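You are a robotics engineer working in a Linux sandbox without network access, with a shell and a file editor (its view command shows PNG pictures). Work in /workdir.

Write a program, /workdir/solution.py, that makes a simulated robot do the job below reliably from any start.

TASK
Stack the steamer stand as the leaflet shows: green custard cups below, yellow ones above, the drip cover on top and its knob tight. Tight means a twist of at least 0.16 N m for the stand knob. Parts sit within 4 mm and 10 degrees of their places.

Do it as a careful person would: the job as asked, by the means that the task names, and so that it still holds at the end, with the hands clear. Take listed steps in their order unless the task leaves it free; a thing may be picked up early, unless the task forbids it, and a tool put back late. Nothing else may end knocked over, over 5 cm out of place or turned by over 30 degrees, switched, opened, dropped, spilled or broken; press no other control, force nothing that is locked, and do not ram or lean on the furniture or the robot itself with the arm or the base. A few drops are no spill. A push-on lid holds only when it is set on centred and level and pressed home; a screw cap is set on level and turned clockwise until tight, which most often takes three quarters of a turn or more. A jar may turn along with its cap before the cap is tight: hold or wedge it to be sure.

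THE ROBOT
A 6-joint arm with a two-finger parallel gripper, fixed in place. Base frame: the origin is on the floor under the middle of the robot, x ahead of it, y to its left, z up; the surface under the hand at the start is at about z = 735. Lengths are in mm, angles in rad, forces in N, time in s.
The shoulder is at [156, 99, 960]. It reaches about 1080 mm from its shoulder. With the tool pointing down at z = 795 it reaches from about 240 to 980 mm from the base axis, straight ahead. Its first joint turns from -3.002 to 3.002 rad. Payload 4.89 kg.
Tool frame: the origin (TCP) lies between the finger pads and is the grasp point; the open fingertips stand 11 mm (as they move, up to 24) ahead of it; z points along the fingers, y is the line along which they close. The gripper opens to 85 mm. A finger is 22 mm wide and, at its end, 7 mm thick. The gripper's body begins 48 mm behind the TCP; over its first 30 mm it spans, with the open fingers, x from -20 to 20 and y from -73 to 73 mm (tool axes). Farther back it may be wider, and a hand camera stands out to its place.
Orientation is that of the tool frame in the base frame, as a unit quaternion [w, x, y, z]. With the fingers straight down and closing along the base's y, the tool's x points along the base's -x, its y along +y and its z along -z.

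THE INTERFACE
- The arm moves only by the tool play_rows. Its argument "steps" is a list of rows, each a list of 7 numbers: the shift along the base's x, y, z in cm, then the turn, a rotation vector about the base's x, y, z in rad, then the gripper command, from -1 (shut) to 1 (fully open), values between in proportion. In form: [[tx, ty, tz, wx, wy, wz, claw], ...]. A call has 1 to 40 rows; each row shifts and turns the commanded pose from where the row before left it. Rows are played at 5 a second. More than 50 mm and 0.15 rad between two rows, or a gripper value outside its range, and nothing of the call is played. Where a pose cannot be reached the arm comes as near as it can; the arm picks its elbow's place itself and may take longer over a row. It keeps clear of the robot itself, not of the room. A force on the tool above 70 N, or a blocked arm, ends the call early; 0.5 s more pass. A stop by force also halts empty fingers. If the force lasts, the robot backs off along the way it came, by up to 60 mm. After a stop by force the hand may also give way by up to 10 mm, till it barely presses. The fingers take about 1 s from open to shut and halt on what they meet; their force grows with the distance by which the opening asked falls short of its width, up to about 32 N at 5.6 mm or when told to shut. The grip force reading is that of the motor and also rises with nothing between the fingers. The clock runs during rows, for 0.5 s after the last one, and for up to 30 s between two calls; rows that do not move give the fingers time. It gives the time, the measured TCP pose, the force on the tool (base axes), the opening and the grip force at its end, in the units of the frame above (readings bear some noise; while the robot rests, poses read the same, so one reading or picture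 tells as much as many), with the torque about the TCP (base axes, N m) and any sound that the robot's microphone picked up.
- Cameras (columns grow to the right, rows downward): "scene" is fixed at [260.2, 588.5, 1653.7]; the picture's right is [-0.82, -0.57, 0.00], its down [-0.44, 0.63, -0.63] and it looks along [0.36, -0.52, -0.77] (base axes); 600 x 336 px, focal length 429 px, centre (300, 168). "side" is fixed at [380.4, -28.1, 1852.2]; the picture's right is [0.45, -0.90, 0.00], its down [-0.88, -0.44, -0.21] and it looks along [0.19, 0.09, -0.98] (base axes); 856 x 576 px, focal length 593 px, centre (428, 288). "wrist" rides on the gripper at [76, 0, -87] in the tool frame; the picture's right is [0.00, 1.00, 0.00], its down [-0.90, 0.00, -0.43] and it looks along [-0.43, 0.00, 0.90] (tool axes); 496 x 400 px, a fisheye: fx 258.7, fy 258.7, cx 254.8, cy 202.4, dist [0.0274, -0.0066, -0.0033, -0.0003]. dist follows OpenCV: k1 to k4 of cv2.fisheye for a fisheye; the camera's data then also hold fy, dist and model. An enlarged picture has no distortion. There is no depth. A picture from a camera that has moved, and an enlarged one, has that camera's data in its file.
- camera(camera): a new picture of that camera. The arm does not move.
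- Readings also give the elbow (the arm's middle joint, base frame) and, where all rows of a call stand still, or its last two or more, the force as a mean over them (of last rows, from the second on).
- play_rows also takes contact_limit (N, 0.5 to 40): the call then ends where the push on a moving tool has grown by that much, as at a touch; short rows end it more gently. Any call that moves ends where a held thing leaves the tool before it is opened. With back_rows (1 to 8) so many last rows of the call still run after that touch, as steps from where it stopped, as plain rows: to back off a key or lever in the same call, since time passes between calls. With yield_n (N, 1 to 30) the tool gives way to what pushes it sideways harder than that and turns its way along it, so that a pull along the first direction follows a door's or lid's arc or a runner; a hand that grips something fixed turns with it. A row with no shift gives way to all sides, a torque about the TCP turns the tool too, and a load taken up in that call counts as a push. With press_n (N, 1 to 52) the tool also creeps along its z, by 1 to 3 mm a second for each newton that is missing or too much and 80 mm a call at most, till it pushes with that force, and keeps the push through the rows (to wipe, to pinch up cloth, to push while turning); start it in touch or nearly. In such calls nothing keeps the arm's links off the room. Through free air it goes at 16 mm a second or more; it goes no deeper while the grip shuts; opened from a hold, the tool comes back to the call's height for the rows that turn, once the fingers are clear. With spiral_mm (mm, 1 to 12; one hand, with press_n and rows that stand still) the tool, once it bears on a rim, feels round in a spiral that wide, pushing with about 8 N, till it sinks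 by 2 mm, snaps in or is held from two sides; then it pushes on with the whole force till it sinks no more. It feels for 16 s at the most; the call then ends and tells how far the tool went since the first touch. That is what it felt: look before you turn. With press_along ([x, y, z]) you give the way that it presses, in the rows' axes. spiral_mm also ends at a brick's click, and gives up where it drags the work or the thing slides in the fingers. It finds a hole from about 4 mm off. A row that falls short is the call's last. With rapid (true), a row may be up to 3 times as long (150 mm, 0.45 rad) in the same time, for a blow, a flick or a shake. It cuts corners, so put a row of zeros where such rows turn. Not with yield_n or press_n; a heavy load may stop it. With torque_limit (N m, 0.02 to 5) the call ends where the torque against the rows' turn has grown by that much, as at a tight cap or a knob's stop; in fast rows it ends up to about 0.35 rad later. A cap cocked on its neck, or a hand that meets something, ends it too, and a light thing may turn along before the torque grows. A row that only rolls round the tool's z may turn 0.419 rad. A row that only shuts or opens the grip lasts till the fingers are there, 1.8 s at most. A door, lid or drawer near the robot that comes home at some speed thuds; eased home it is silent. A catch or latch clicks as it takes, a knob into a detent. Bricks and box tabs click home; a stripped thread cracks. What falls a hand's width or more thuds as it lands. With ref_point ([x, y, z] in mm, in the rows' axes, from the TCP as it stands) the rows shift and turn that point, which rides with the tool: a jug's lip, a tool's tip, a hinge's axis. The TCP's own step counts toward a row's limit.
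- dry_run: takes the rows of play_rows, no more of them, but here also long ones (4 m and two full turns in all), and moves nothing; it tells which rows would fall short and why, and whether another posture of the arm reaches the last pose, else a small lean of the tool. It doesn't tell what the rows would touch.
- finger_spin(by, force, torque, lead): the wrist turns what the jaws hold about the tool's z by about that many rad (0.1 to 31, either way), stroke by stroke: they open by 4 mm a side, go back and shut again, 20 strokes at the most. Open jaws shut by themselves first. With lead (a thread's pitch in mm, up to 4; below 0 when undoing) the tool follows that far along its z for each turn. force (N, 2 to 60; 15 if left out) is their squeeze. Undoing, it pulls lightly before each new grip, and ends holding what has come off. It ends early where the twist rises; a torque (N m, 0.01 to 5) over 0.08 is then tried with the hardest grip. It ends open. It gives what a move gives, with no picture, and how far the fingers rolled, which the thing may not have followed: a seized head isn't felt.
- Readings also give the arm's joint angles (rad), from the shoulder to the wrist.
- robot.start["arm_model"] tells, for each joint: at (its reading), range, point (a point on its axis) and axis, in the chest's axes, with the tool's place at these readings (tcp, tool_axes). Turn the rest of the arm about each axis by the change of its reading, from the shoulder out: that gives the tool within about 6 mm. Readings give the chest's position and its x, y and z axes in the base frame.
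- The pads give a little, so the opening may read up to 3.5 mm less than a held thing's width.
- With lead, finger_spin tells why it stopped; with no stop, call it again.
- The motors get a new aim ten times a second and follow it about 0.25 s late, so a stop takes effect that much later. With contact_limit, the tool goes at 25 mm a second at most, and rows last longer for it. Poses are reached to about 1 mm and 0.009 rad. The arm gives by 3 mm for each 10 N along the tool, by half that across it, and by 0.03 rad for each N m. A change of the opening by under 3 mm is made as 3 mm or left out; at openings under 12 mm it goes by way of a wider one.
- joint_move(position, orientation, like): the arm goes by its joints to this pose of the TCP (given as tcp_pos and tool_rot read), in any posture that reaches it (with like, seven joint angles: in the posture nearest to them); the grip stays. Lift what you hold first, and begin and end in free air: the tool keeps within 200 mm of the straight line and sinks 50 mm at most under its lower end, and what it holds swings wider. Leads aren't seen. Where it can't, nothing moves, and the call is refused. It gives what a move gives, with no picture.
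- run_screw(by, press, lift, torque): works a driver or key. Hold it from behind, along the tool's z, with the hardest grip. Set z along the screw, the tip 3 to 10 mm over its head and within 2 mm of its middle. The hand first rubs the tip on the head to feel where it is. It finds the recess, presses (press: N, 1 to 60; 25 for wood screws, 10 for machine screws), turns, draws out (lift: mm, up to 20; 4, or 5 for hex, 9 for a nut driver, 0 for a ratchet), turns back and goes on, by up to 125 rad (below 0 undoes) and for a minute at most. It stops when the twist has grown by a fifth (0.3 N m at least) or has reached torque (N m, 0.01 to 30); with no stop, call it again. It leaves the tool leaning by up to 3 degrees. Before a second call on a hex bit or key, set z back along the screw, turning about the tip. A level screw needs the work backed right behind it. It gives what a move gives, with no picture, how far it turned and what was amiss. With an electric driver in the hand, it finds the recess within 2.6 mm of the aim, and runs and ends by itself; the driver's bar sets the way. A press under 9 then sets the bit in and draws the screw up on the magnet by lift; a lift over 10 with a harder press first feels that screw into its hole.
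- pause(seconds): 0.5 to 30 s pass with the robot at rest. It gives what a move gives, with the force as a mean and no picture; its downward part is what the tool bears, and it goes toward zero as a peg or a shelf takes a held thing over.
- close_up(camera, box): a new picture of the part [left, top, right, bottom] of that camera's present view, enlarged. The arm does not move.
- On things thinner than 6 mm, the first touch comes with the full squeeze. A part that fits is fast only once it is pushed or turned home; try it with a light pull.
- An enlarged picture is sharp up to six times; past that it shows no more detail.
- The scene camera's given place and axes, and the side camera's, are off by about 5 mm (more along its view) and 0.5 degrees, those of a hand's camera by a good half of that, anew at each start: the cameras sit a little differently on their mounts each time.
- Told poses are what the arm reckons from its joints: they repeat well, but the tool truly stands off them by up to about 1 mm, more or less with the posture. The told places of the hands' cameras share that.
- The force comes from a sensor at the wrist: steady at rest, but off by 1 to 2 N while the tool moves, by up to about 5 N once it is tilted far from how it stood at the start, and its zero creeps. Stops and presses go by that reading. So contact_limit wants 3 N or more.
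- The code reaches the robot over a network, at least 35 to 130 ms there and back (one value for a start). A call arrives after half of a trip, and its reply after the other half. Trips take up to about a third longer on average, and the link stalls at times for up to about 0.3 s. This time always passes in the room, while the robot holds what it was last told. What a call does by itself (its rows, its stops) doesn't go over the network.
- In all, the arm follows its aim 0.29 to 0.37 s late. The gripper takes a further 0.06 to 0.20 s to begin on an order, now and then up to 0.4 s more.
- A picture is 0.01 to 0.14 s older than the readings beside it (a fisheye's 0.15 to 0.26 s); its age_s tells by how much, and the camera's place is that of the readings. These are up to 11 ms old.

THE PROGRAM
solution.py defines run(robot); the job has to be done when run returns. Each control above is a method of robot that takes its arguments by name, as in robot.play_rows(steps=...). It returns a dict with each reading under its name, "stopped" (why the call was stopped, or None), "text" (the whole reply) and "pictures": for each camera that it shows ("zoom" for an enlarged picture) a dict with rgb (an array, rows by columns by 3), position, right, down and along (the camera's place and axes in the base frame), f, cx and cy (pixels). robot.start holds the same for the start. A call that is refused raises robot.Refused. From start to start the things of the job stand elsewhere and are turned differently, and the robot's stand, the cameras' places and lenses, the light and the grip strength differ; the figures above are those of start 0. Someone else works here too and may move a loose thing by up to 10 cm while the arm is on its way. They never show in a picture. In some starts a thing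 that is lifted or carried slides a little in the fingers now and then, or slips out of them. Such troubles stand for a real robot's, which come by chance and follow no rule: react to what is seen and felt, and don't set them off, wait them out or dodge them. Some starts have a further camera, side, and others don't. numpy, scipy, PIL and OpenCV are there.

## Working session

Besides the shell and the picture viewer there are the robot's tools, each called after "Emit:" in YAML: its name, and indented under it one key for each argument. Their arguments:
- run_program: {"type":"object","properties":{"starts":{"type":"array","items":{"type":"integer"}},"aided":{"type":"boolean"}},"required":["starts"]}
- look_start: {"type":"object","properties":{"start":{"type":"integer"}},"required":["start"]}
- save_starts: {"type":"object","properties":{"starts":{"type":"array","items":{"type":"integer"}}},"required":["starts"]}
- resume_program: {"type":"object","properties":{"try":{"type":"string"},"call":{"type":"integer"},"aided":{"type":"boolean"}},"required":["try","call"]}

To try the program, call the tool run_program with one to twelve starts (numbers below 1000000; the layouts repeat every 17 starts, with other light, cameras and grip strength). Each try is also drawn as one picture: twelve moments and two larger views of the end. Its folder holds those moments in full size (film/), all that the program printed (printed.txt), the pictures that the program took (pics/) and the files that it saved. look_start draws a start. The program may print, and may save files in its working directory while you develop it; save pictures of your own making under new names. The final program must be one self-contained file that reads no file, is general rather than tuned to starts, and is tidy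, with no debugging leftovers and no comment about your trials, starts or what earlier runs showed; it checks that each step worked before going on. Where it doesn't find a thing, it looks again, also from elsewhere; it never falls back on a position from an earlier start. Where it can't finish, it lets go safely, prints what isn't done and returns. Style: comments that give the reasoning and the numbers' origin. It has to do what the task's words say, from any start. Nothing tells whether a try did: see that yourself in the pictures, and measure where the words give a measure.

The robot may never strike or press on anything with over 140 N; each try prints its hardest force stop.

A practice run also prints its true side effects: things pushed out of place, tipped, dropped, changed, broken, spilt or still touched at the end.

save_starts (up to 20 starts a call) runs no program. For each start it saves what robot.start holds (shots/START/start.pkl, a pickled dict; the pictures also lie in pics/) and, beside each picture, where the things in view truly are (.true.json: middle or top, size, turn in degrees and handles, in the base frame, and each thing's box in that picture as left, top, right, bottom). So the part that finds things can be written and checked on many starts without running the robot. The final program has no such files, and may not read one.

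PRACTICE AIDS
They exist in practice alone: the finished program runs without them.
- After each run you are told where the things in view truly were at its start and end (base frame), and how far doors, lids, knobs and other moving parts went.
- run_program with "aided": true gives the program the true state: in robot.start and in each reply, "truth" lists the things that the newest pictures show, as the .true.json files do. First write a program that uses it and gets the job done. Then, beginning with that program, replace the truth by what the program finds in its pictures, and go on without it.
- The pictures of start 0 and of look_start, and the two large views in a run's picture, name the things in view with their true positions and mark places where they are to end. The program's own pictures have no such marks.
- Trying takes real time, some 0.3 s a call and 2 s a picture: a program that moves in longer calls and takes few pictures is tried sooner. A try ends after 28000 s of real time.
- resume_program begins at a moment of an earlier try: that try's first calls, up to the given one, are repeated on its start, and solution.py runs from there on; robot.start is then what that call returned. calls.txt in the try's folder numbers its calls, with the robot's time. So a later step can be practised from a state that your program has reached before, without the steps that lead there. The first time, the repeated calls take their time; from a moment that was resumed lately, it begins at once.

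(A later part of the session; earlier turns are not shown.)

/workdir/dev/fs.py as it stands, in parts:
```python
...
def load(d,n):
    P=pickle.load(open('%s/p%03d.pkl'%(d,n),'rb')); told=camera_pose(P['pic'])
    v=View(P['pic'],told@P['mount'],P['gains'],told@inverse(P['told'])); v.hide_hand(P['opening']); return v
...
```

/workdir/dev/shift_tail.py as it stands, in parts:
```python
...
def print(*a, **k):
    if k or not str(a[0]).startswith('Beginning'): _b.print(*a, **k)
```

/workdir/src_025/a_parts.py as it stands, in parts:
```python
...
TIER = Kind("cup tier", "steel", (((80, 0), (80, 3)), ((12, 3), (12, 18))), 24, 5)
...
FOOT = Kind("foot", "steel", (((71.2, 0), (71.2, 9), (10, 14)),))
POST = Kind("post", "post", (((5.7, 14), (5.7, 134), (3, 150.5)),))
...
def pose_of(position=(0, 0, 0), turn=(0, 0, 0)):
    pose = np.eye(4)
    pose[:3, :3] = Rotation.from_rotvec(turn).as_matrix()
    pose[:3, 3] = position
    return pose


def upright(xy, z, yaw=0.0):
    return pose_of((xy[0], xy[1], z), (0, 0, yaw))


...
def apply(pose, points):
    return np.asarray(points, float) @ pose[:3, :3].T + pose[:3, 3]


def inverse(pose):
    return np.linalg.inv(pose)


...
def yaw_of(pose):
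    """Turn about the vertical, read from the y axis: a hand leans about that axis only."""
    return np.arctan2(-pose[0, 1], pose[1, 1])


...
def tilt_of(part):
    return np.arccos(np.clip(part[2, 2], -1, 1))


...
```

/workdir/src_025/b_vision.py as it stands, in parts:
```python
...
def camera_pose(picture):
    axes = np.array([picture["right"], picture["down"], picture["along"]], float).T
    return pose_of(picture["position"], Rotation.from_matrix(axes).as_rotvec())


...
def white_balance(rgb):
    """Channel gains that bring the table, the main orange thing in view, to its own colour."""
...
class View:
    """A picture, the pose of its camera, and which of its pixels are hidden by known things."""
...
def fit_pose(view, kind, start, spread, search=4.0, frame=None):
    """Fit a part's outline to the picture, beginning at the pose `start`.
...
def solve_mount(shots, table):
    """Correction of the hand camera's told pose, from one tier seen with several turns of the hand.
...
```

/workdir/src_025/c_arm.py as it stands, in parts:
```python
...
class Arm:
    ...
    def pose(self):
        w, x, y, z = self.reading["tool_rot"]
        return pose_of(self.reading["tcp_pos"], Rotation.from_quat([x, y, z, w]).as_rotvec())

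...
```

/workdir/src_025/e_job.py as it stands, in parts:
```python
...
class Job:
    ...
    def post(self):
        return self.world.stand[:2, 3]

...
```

```bash
cd /workdir && awk '{printf "%s", substr($4,1,2)=="pl"?"p":substr($4,1,2)=="ca"?"W":"z"} NR%100==0{print " " NR}' runs/025_start201/calls.txt; echo; ls runs/025_start201/pics | grep png | head -44 | sed 's/.png//' | tr '\n' ' '
```

```text
pWpWpWpWpWpWpWpWppppppWpzpzpzpzpWpWpzzpWppzppzppzpzzpppppppppzzpWppzppzppzpzpzppppppppppppppppppWpWp 100
zzpWpWpWppzppzppzpzpzppppzpWppzppzppzpzzppzppzzpWppzppzppzpzzppzppzzpWppzppzppzpzzppzppzzpWppzppzppz 200
pzzppzppzzpWppzppzppzpzzppppzzpWppzppzppppWpWpWppzppzppzpzpzppppzpWppzppzppzpzzppzppzzpWppzppzppzpzz 300
ppzppzzpWppzppzppzpzzppzppzzpWppzppzppzppppppWppzppzppzppzzppzppzzpWppzppzppzpzzppppzzpWppzppzppzpzp 400
zppppzpWppzppzppzpppWpWpWppzpppzppzppppppWppzppzppzpzzpppppzzppzpppppppppppppppppppppppppppppppppppp 500
pppppppppzzp
000_scene 000_side 000_wrist 003_wrist 005_wrist 008_wrist 010_wrist 013_wrist 015_wrist 018_wrist 021_wrist 031_wrist 034_zoom 037_zoom 040_zoom 042_zoom 045_wrist 047_wrist 049_zoom 050_zoom 053_wrist 057_zoom 060_zoom 064_zoom 066_zoom 067_zoom 079_zoom 080_zoom 082_wrist 086_zoom 089_zoom 093_zoom 095_zoom 098_zoom 120_wrist 122_wrist 124_zoom 125_zoom 127_wrist 129_wrist 132_wrist 135_zoom 138_zoom 141_zoom 
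```

```bash
cd /workdir && cat > dev/post.py <<'EOF'
import json,sys,glob
exec(open('/workdir/src/a_parts.py').read()+open('/workdir/src/b_vision.py').read())
P='/workdir/runs/025_start201/pics/'
def pic(n):
    j=json.load(open(P+n+'.json')); j=j.get('camera',j) if isinstance(j.get('camera'),dict) else j
    j['rgb']=cv2.imread(P+n+'.png')[...,::-1].copy(); return j
gains=white_balance(pic('000_wrist')['rgb'])
V=lambda n,m=np.eye(4): View(pic(n),camera_pose(pic(n))@m,gains)
shots=[]
for n in ('034_zoom','037_zoom','040_zoom','042_zoom'):
    v=V(n); f=fit_pose(v,TIER,upright((368,490),735,np.radians(-46)),(8,8,4,.01,.01,.1),14); shots.append((v,f))
m,e=solve_mount(shots,735.); print('mount err %.2f'%e)
ims=[]
for a,b in (('049_zoom','050_zoom'),('124_zoom','125_zoom')):
    f=fit_pose(V(a,m),FOOT,upright((489,364),735),(4,4,1,.002,.002,0),8); foot=upright(f.pose[:2,3],735); v=V(b,m)
    fits=[fit_pose(v,POST,upright(foot[:2,3],735,y),(0.7,0.7,0.5,0,0,0.2),1.5) for y in np.radians(np.arange(0,90,10))]
    print(foot[:2,3].round(1),[(round(np.degrees(yaw_of(f.pose))%90),round(float(f.quality),2)) for f in fits])
    ims.append(cv2.resize(v.rgb[...,::-1].astype(np.uint8),(400,400)))
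cv2.imwrite('/workdir/v/m.png',np.hstack(ims))
EOF
python3 dev/post.py; echo; for d in runs/019_* runs/02[34]_*; do grep -m1 '= fit_post' $d/log.txt | sed -E "s/.*q=([0-9.]+).*yaw ([-0-9.]+).*/\1 \2/" | tr '\n' ' '; grep -m1 'fit_deck cup tier' $d/log.txt | sed -E 's/.*yaw ([-0-9.]+) tilt.*/\1;/' | tr '\n' ' '; done
```

```text
mount err 0.12
[489.2 364.6] [(2, 0.34), (30, 0.52), (30, 0.53), (30, 0.52), (48, 0.92), (48, 0.92), (48, 0.92), (48, 0.92), (48, 0.92)]
[489.1 364.6] [(3, 0.35), (29, 0.51), (29, 0.52), (29, 0.52), (48, 0.92), (48, 0.92), (48, 0.92), (48, 0.92), (48, 0.92)]

0.81 -4.9 -4.0; 1.00 47.2 47.7; 1.00 2.8 4.0; 0.81 36.8 37.5; 0.99 14.2 14.7; 0.71 33.1 31.9; 0.98 39.3 39.2; 1.00 44.0 44.5; 0.96 0.6 -2.0; 1.00 41.4 42.4; 0.96 44.5 44.7; 0.94 42.4 42.6; 0.94 41.2 41.2; 1.00 15.0 16.1; 0.92 47.3 48.0; 0.99 39.8 40.0; 0.94 0.4 -2.1; 0.95 41.6 41.8; 0.89 46.8 47.7; 0.99 39.0 38.0; 0.86 41.5 41.6; 
```

View /workdir/v/m.png

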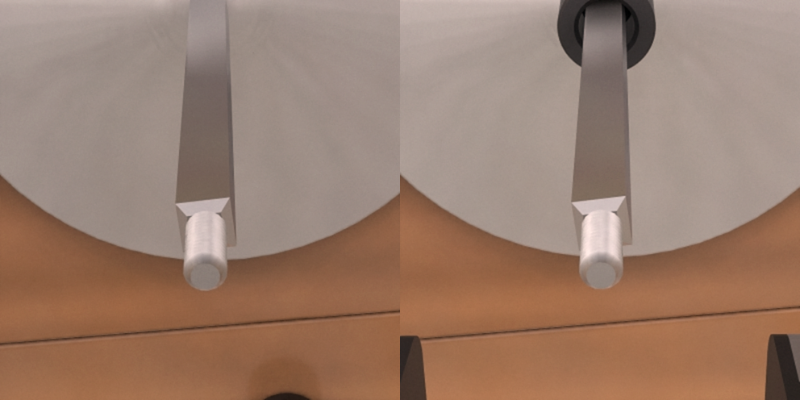

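```bash
cd /workdir && cat > /tmp/p2.py <<'EOF'
exec(open('/workdir/dev/post.py').read().split('ims=[]')[0])
ims=[]
for n in ('086_zoom','089_zoom','093_zoom','098_zoom'):
    v=V(n,m); c=camera_pose(pic(n)); tcp=apply(c@inverse(pose_of((76,0,-87))@pose_of(turn=(0,-0.4445,0))@pose_of(turn=(0,0,np.pi/2))),(0,0,0))
    z=735 if n<'09' else tcp[2]-28
    xy=(368,490) if n<'09' else tcp[:2]
    f=max((fit_pose(v,TIER,upright(xy,z,y),(4,4,4,.03,.03,.1),8) for y in np.radians(np.arange(0,90,10))),key=lambda f:f.quality)
    print(n,'tcp',tcp.round(1),'tier',f.pose[:3,3].round(1),'yaw %.1f tilt %.1f q %.2f'%(np.degrees(yaw_of(f.pose))%90,np.degrees(tilt_of(f.pose)),f.quality))
    ims.append(cv2.resize(v.rgb[...,::-1].astype(np.uint8),(330,330)))
cv2.imwrite('/workdir/v/m.png',np.hstack(ims))
EOF
python3 /tmp/p2.py; sed -n 78,98p runs/025_start201/calls.txt | awk '{printf "%s ", $2}'
```

```text
mount err 0.12
086_zoom tcp [366.4 492.1 819.8] tier [368.  490.8 734.9] yaw 44.1 tilt 0.2 q 0.87
089_zoom tcp [366.2 491.3 764.1] tier [367.9 491.  734.5] yaw 44.1 tilt 0.2 q 0.77
093_zoom tcp [366.8 490.7 820. ] tier [368.2 490.4 790.6] yaw 43.6 tilt 0.3 q 0.69
098_zoom tcp [488.1 365.2 935.5] tier [489.6 364.8 906. ] yaw 47.8 tilt 0.2 q 0.60
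183.2 184.8 187.4 188.5 190.0 191.3 192.8 194.2 195.9 197.3 199.0 200.4 201.9 209.9 211.3 213.9 215.3 217.2 222.9 223.0 225.9 
```

View /workdir/v/m.png

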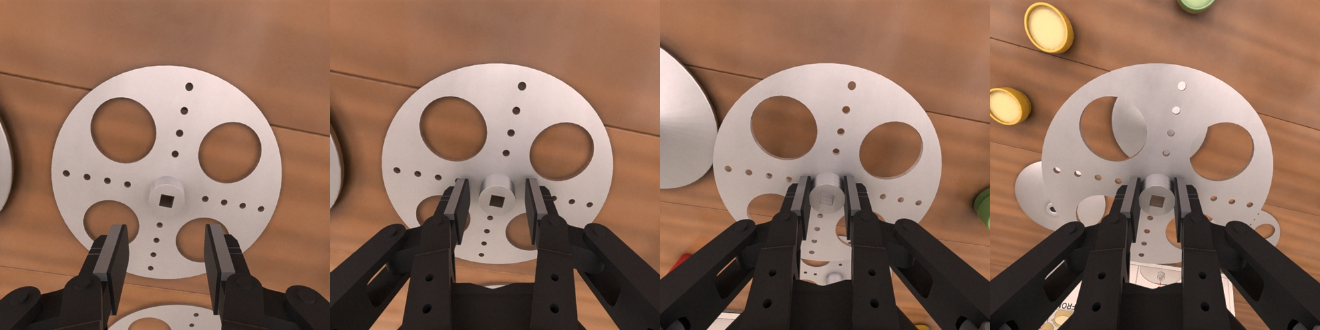

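Emit:
run_program:
  starts: [212,213,214,215,216]

```text
start 212: the program ran to its end; ended at 878 s after 471 calls; force stops 0; side effects: none; picture: runs/026_start212/film.png
truly, at the start (base frame, mm): steamer stand foot middle [465.0, 525.0, 810.0], turned -45.0 degrees; short spacer middle [551.0, 337.0, 745.0], turned 92.0 degrees; cup tier middle [260.0, 395.0, 744.0], turned 19.0 degrees; green custard cup middle [319.0, 870.0, 750.0], turned -174.0 degrees; green custard cup middle [148.0, 567.0, 750.0], turned -41.0 degrees; green custard cup middle [649.0, 101.0, 750.0], turned 80.0 degrees; green custard cup middle [623.0, 255.0, 750.0], turned -76.0 degrees; long spacer middle [401.0, 145.0, 750.0], turned -25.0 degrees; cup tier middle [407.0, 717.0, 744.0], turned 134.0 degrees; yellow custard cup middle [231.0, 663.0, 750.0], turned -145.0 degrees; yellow custard cup middle [99.0, 664.0, 750.0], turned -58.0 degrees; yellow custard cup middle [380.0, 261.0, 750.0], turned -83.0 degrees; yellow custard cup middle [708.0, 169.0, 750.0], turned -93.0 degrees; short spacer middle [611.0, 564.0, 745.0], turned -6.0 degrees; drip cover middle [646.0, 417.0, 750.0], turned -46.0 degrees; stand knob middle [837.0, 253.0, 749.0], turned 83.0 degrees
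truly, at the end (base frame, mm): steamer stand foot middle [465.0, 524.0, 810.0], turned -43.0 degrees; short spacer middle [466.0, 524.0, 845.0], turned 102.0 degrees; cup tier middle [465.0, 524.0, 778.0], turned 47.0 degrees; green custard cup middle [464.0, 574.0, 773.0], turned 21.0 degrees; green custard cup middle [415.0, 523.0, 773.0], turned -118.0 degrees; green custard cup middle [467.0, 473.0, 773.0], turned 163.0 degrees; green custard cup middle [516.0, 526.0, 773.0], turned 119.0 degrees; long spacer middle [466.0, 524.0, 802.0], turned 11.0 degrees; cup tier middle [466.0, 524.0, 826.0], turned 135.0 degrees; yellow custard cup middle [416.0, 523.0, 821.0], turned 138.0 degrees; yellow custard cup middle [465.0, 575.0, 821.0], turned 126.0 degrees; yellow custard cup middle [516.0, 524.0, 821.0], turned 66.0 degrees; yellow custard cup middle [467.0, 475.0, 821.0], turned -21.0 degrees; short spacer middle [466.0, 524.0, 759.0], turned 6.0 degrees; drip cover middle [466.0, 524.0, 859.0], turned -28.0 degrees; stand knob middle [465.0, 524.0, 889.0], turned 148.0 degrees
Beginning the step anew, as the cup tier isn't as it was seen.
Beginning the step anew, as a move fell short (stopped in row 7: the held thing left the tool; the commanded pose is now the measured one).
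Beginning the step anew, as a move fell short (stopped in row 6: the held thing left the tool; the commanded pose is now the measured one).
The stand is stacked and its knob is tight.

start 213: the program ran to its end; ended at 819 s after 429 calls; force stops 0; side effects: none; picture: runs/026_start213/film.png
truly, at the start (base frame, mm): steamer stand foot middle [556.0, 570.0, 810.0], turned -48.0 degrees; short spacer middle [615.0, 359.0, 745.0], turned -10.0 degrees; cup tier middle [313.0, 618.0, 744.0], turned -45.0 degrees; green custard cup middle [338.0, 793.0, 750.0], turned -96.0 degrees; green custard cup middle [269.0, 406.0, 750.0], turned -179.0 degrees; green custard cup middle [578.0, 293.0, 750.0], turned -5.0 degrees; green custard cup middle [729.0, 278.0, 750.0], turned 119.0 degrees; long spacer middle [721.0, 174.0, 750.0], turned 30.0 degrees; cup tier middle [463.0, 725.0, 744.0], turned -45.0 degrees; yellow custard cup middle [237.0, 774.0, 750.0], turned -43.0 degrees; yellow custard cup middle [389.0, 885.0, 750.0], turned -179.0 degrees; yellow custard cup middle [413.0, 480.0, 750.0], turned 54.0 degrees; yellow custard cup middle [645.0, 207.0, 750.0], turned 173.0 degrees; short spacer middle [388.0, 396.0, 745.0], turned 158.0 degrees; drip cover middle [719.0, 474.0, 750.0], turned -48.0 degrees; stand knob middle [466.0, 335.0, 749.0], turned -173.0 degrees
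truly, at the end (base frame, mm): steamer stand foot middle [556.0, 570.0, 810.0], turned -48.0 degrees; short spacer middle [557.0, 571.0, 759.0], turned 2.0 degrees; cup tier middle [556.0, 570.0, 778.0], turned -48.0 degrees; green custard cup middle [559.0, 621.0, 773.0], turned 97.0 degrees; green custard cup middle [554.0, 520.0, 773.0], turned -149.0 degrees; green custard cup middle [607.0, 567.0, 773.0], turned 146.0 degrees; green custard cup middle [506.0, 573.0, 773.0], turned 95.0 degrees; long spacer middle [556.0, 570.0, 802.0], turned 65.0 degrees; cup tier middle [556.0, 570.0, 826.0], turned -48.0 degrees; yellow custard cup middle [559.0, 621.0, 821.0], turned 146.0 degrees; yellow custard cup middle [553.0, 521.0, 821.0], turned -164.0 degrees; yellow custard cup middle [606.0, 568.0, 821.0], turned 179.0 degrees; yellow custard cup middle [506.0, 573.0, 821.0], turned 152.0 degrees; short spacer middle [556.0, 571.0, 845.0], turned 159.0 degrees; drip cover middle [556.0, 570.0, 859.0], turned -37.0 degrees; stand knob middle [556.0, 570.0, 889.0], turned -45.0 degrees
Beginning the step anew, as the cup tier isn't between the fingers.
The stand is stacked and its knob is tight.

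start 214: the program ran to its end; ended at 864 s after 443 calls; force stops 0; side effects: none; picture: runs/026_start214/film.png
truly, at the start (base frame, mm): steamer stand foot middle [586.0, 432.0, 810.0], turned -45.0 degrees; short spacer middle [901.0, 327.0, 745.0], turned -159.0 degrees; cup tier middle [302.0, 369.0, 744.0], turned 72.0 degrees; green custard cup middle [354.0, 580.0, 750.0], turned -26.0 degrees; green custard cup middle [300.0, 773.0, 750.0], turned 78.0 degrees; green custard cup middle [908.0, 147.0, 750.0], turned 46.0 degrees; green custard cup middle [581.0, 133.0, 750.0], turned -63.0 degrees; long spacer middle [438.0, 268.0, 750.0], turned 27.0 degrees; cup tier middle [556.0, 660.0, 744.0], turned 55.0 degrees; yellow custard cup middle [463.0, 537.0, 750.0], turned -60.0 degrees; yellow custard cup middle [229.0, 520.0, 750.0], turned -114.0 degrees; yellow custard cup middle [582.0, 255.0, 750.0], turned 101.0 degrees; yellow custard cup middle [965.0, 358.0, 750.0], turned -101.0 degrees; short spacer middle [830.0, 156.0, 745.0], turned 94.0 degrees; drip cover middle [783.0, 378.0, 750.0], turned -47.0 degrees; stand knob middle [774.0, 180.0, 749.0], turned -60.0 degrees
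truly, at the end (base frame, mm): steamer stand foot middle [586.0, 433.0, 810.0], turned -45.0 degrees; short spacer middle [586.0, 433.0, 759.0], turned -144.0 degrees; cup tier middle [586.0, 433.0, 826.0], turned 45.0 degrees; green custard cup middle [636.0, 433.0, 773.0], turned 92.0 degrees; green custard cup middle [586.0, 482.0, 773.0], turned -82.0 degrees; green custard cup middle [585.0, 382.0, 773.0], turned 124.0 degrees; green custard cup middle [535.0, 433.0, 773.0], turned -73.0 degrees; long spacer middle [586.0, 433.0, 802.0], turned 36.0 degrees; cup tier middle [586.0, 432.0, 778.0], turned 45.0 degrees; yellow custard cup middle [636.0, 432.0, 821.0], turned 37.0 degrees; yellow custard cup middle [586.0, 484.0, 821.0], turned 86.0 degrees; yellow custard cup middle [535.0, 433.0, 821.0], turned 78.0 degrees; yellow custard cup middle [585.0, 383.0, 821.0], turned -36.0 degrees; short spacer middle [586.0, 433.0, 845.0], turned 120.0 degrees; drip cover middle [585.0, 433.0, 859.0], turned -37.0 degrees; stand knob middle [586.0, 433.0, 889.0], turned 82.0 degrees
Beginning the step anew, as the cup tier isn't between the fingers.
The stand is stacked and its knob is tight.

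start 215: the program ran to its end; ended at 884 s after 449 calls; force stops 0; side effects: none; picture: runs/026_start215/film.png
truly, at the start (base frame, mm): steamer stand foot middle [450.0, -171.0, 810.0], turned 162.0 degrees; short spacer middle [855.0, -124.0, 745.0], turned 111.0 degrees; cup tier middle [425.0, 53.0, 744.0], turned 127.0 degrees; green custard cup middle [605.0, 230.0, 750.0], turned -124.0 degrees; green custard cup middle [861.0, 223.0, 750.0], turned 53.0 degrees; green custard cup middle [538.0, -331.0, 750.0], turned 4.0 degrees; green custard cup middle [479.0, -534.0, 750.0], turned -179.0 degrees; long spacer middle [429.0, -290.0, 750.0], turned -177.0 degrees; cup tier middle [714.0, 41.0, 744.0], turned 162.0 degrees; yellow custard cup middle [517.0, 316.0, 750.0], turned -23.0 degrees; yellow custard cup middle [522.0, 231.0, 750.0], turned -119.0 degrees; yellow custard cup middle [616.0, -390.0, 750.0], turned -2.0 degrees; yellow custard cup middle [828.0, -351.0, 750.0], turned -144.0 degrees; short spacer middle [716.0, -326.0, 745.0], turned 108.0 degrees; drip cover middle [702.0, -179.0, 750.0], turned -180.0 degrees; stand knob middle [550.0, -538.0, 749.0], turned 15.0 degrees
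truly, at the end (base frame, mm): steamer stand foot middle [450.0, -171.0, 810.0], turned 162.0 degrees; short spacer middle [450.0, -171.0, 845.0], turned 95.0 degrees; cup tier middle [450.0, -171.0, 778.0], turned 162.0 degrees; green custard cup middle [495.0, -147.0, 773.0], turned 62.0 degrees; green custard cup middle [405.0, -194.0, 773.0], turned 63.0 degrees; green custard cup middle [473.0, -215.0, 773.0], turned 158.0 degrees; green custard cup middle [428.0, -126.0, 773.0], turned 171.0 degrees; long spacer middle [451.0, -171.0, 802.0], turned -128.0 degrees; cup tier middle [450.0, -171.0, 826.0], turned 165.0 degrees; yellow custard cup middle [407.0, -195.0, 821.0], turned -26.0 degrees; yellow custard cup middle [493.0, -146.0, 821.0], turned 73.0 degrees; yellow custard cup middle [475.0, -214.0, 821.0], turned 148.0 degrees; yellow custard cup middle [426.0, -128.0, 821.0], turned 179.0 degrees; short spacer middle [451.0, -171.0, 759.0], turned 115.0 degrees; drip cover middle [450.0, -171.0, 859.0], turned 172.0 degrees; stand knob middle [450.0, -171.0, 889.0], turned 149.0 degrees
Beginning the step anew, as a move fell short (stopped in row 12: the held thing left the tool; the commanded pose is now the measured one).
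Beginning the step anew, as a move fell short (stopped in row 6: the held thing left the tool; the commanded pose is now the measured one).
Beginning the step anew, as a move fell short (stopped in row 7: the held thing left the tool; the commanded pose is now the measured one).
The stand is stacked and its knob is tight.

start 216: the program ran to its end; ended at 840 s after 449 calls; force stops 0; side effects: none; picture: runs/026_start216/film.png
truly, at the start (base frame, mm): steamer stand foot middle [700.0, 458.0, 810.0], turned 35.0 degrees; short spacer middle [711.0, 610.0, 745.0], turned 73.0 degrees; cup tier middle [358.0, 386.0, 744.0], turned -138.0 degrees; green custard cup middle [268.0, 520.0, 750.0], turned -156.0 degrees; green custard cup middle [339.0, 711.0, 750.0], turned 38.0 degrees; green custard cup middle [492.0, 339.0, 750.0], turned -46.0 degrees; green custard cup middle [561.0, 216.0, 750.0], turned 124.0 degrees; long spacer middle [929.0, 175.0, 750.0], turned 33.0 degrees; cup tier middle [520.0, 640.0, 744.0], turned -52.0 degrees; yellow custard cup middle [403.0, 528.0, 750.0], turned -134.0 degrees; yellow custard cup middle [469.0, 501.0, 750.0], turned -139.0 degrees; yellow custard cup middle [597.0, 374.0, 750.0], turned -150.0 degrees; yellow custard cup middle [873.0, 69.0, 750.0], turned 172.0 degrees; short spacer middle [729.0, 176.0, 745.0], turned 94.0 degrees; drip cover middle [991.0, 322.0, 750.0], turned -171.0 degrees; stand knob middle [616.0, 270.0, 749.0], turned 109.0 degrees
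truly, at the end (base frame, mm): steamer stand foot middle [700.0, 458.0, 810.0], turned 35.0 degrees; short spacer middle [700.0, 458.0, 759.0], turned 64.0 degrees; cup tier middle [700.0, 458.0, 826.0], turned -145.0 degrees; green custard cup middle [709.0, 507.0, 773.0], turned 35.0 degrees; green custard cup middle [691.0, 409.0, 773.0], turned 50.0 degrees; green custard cup middle [749.0, 450.0, 773.0], turned 89.0 degrees; green custard cup middle [650.0, 468.0, 773.0], turned 91.0 degrees; long spacer middle [700.0, 459.0, 802.0], turned 47.0 degrees; cup tier middle [700.0, 458.0, 778.0], turned -56.0 degrees; yellow custard cup middle [709.0, 508.0, 821.0], turned 69.0 degrees; yellow custard cup middle [650.0, 467.0, 821.0], turned -170.0 degrees; yellow custard cup middle [750.0, 450.0, 821.0], turned -17.0 degrees; yellow custard cup middle [691.0, 408.0, 821.0], turned -116.0 degrees; short spacer middle [700.0, 458.0, 845.0], turned 114.0 degrees; drip cover middle [700.0, 458.0, 859.0], turned -159.0 degrees; stand knob middle [700.0, 458.0, 889.0], turned -142.0 degrees
The stand is stacked and its knob is tight.
```

```bash
cd /workdir && cmp solution.py final_025.py && echo identical && python3 -m py_compile solution.py && echo compiles && wc -l solution.py && grep -nE "open\(|pickle|imwrite|truth|np\.save|np\.load" solution.py | head
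```

```text
identical
compiles
1664 solution.py
```

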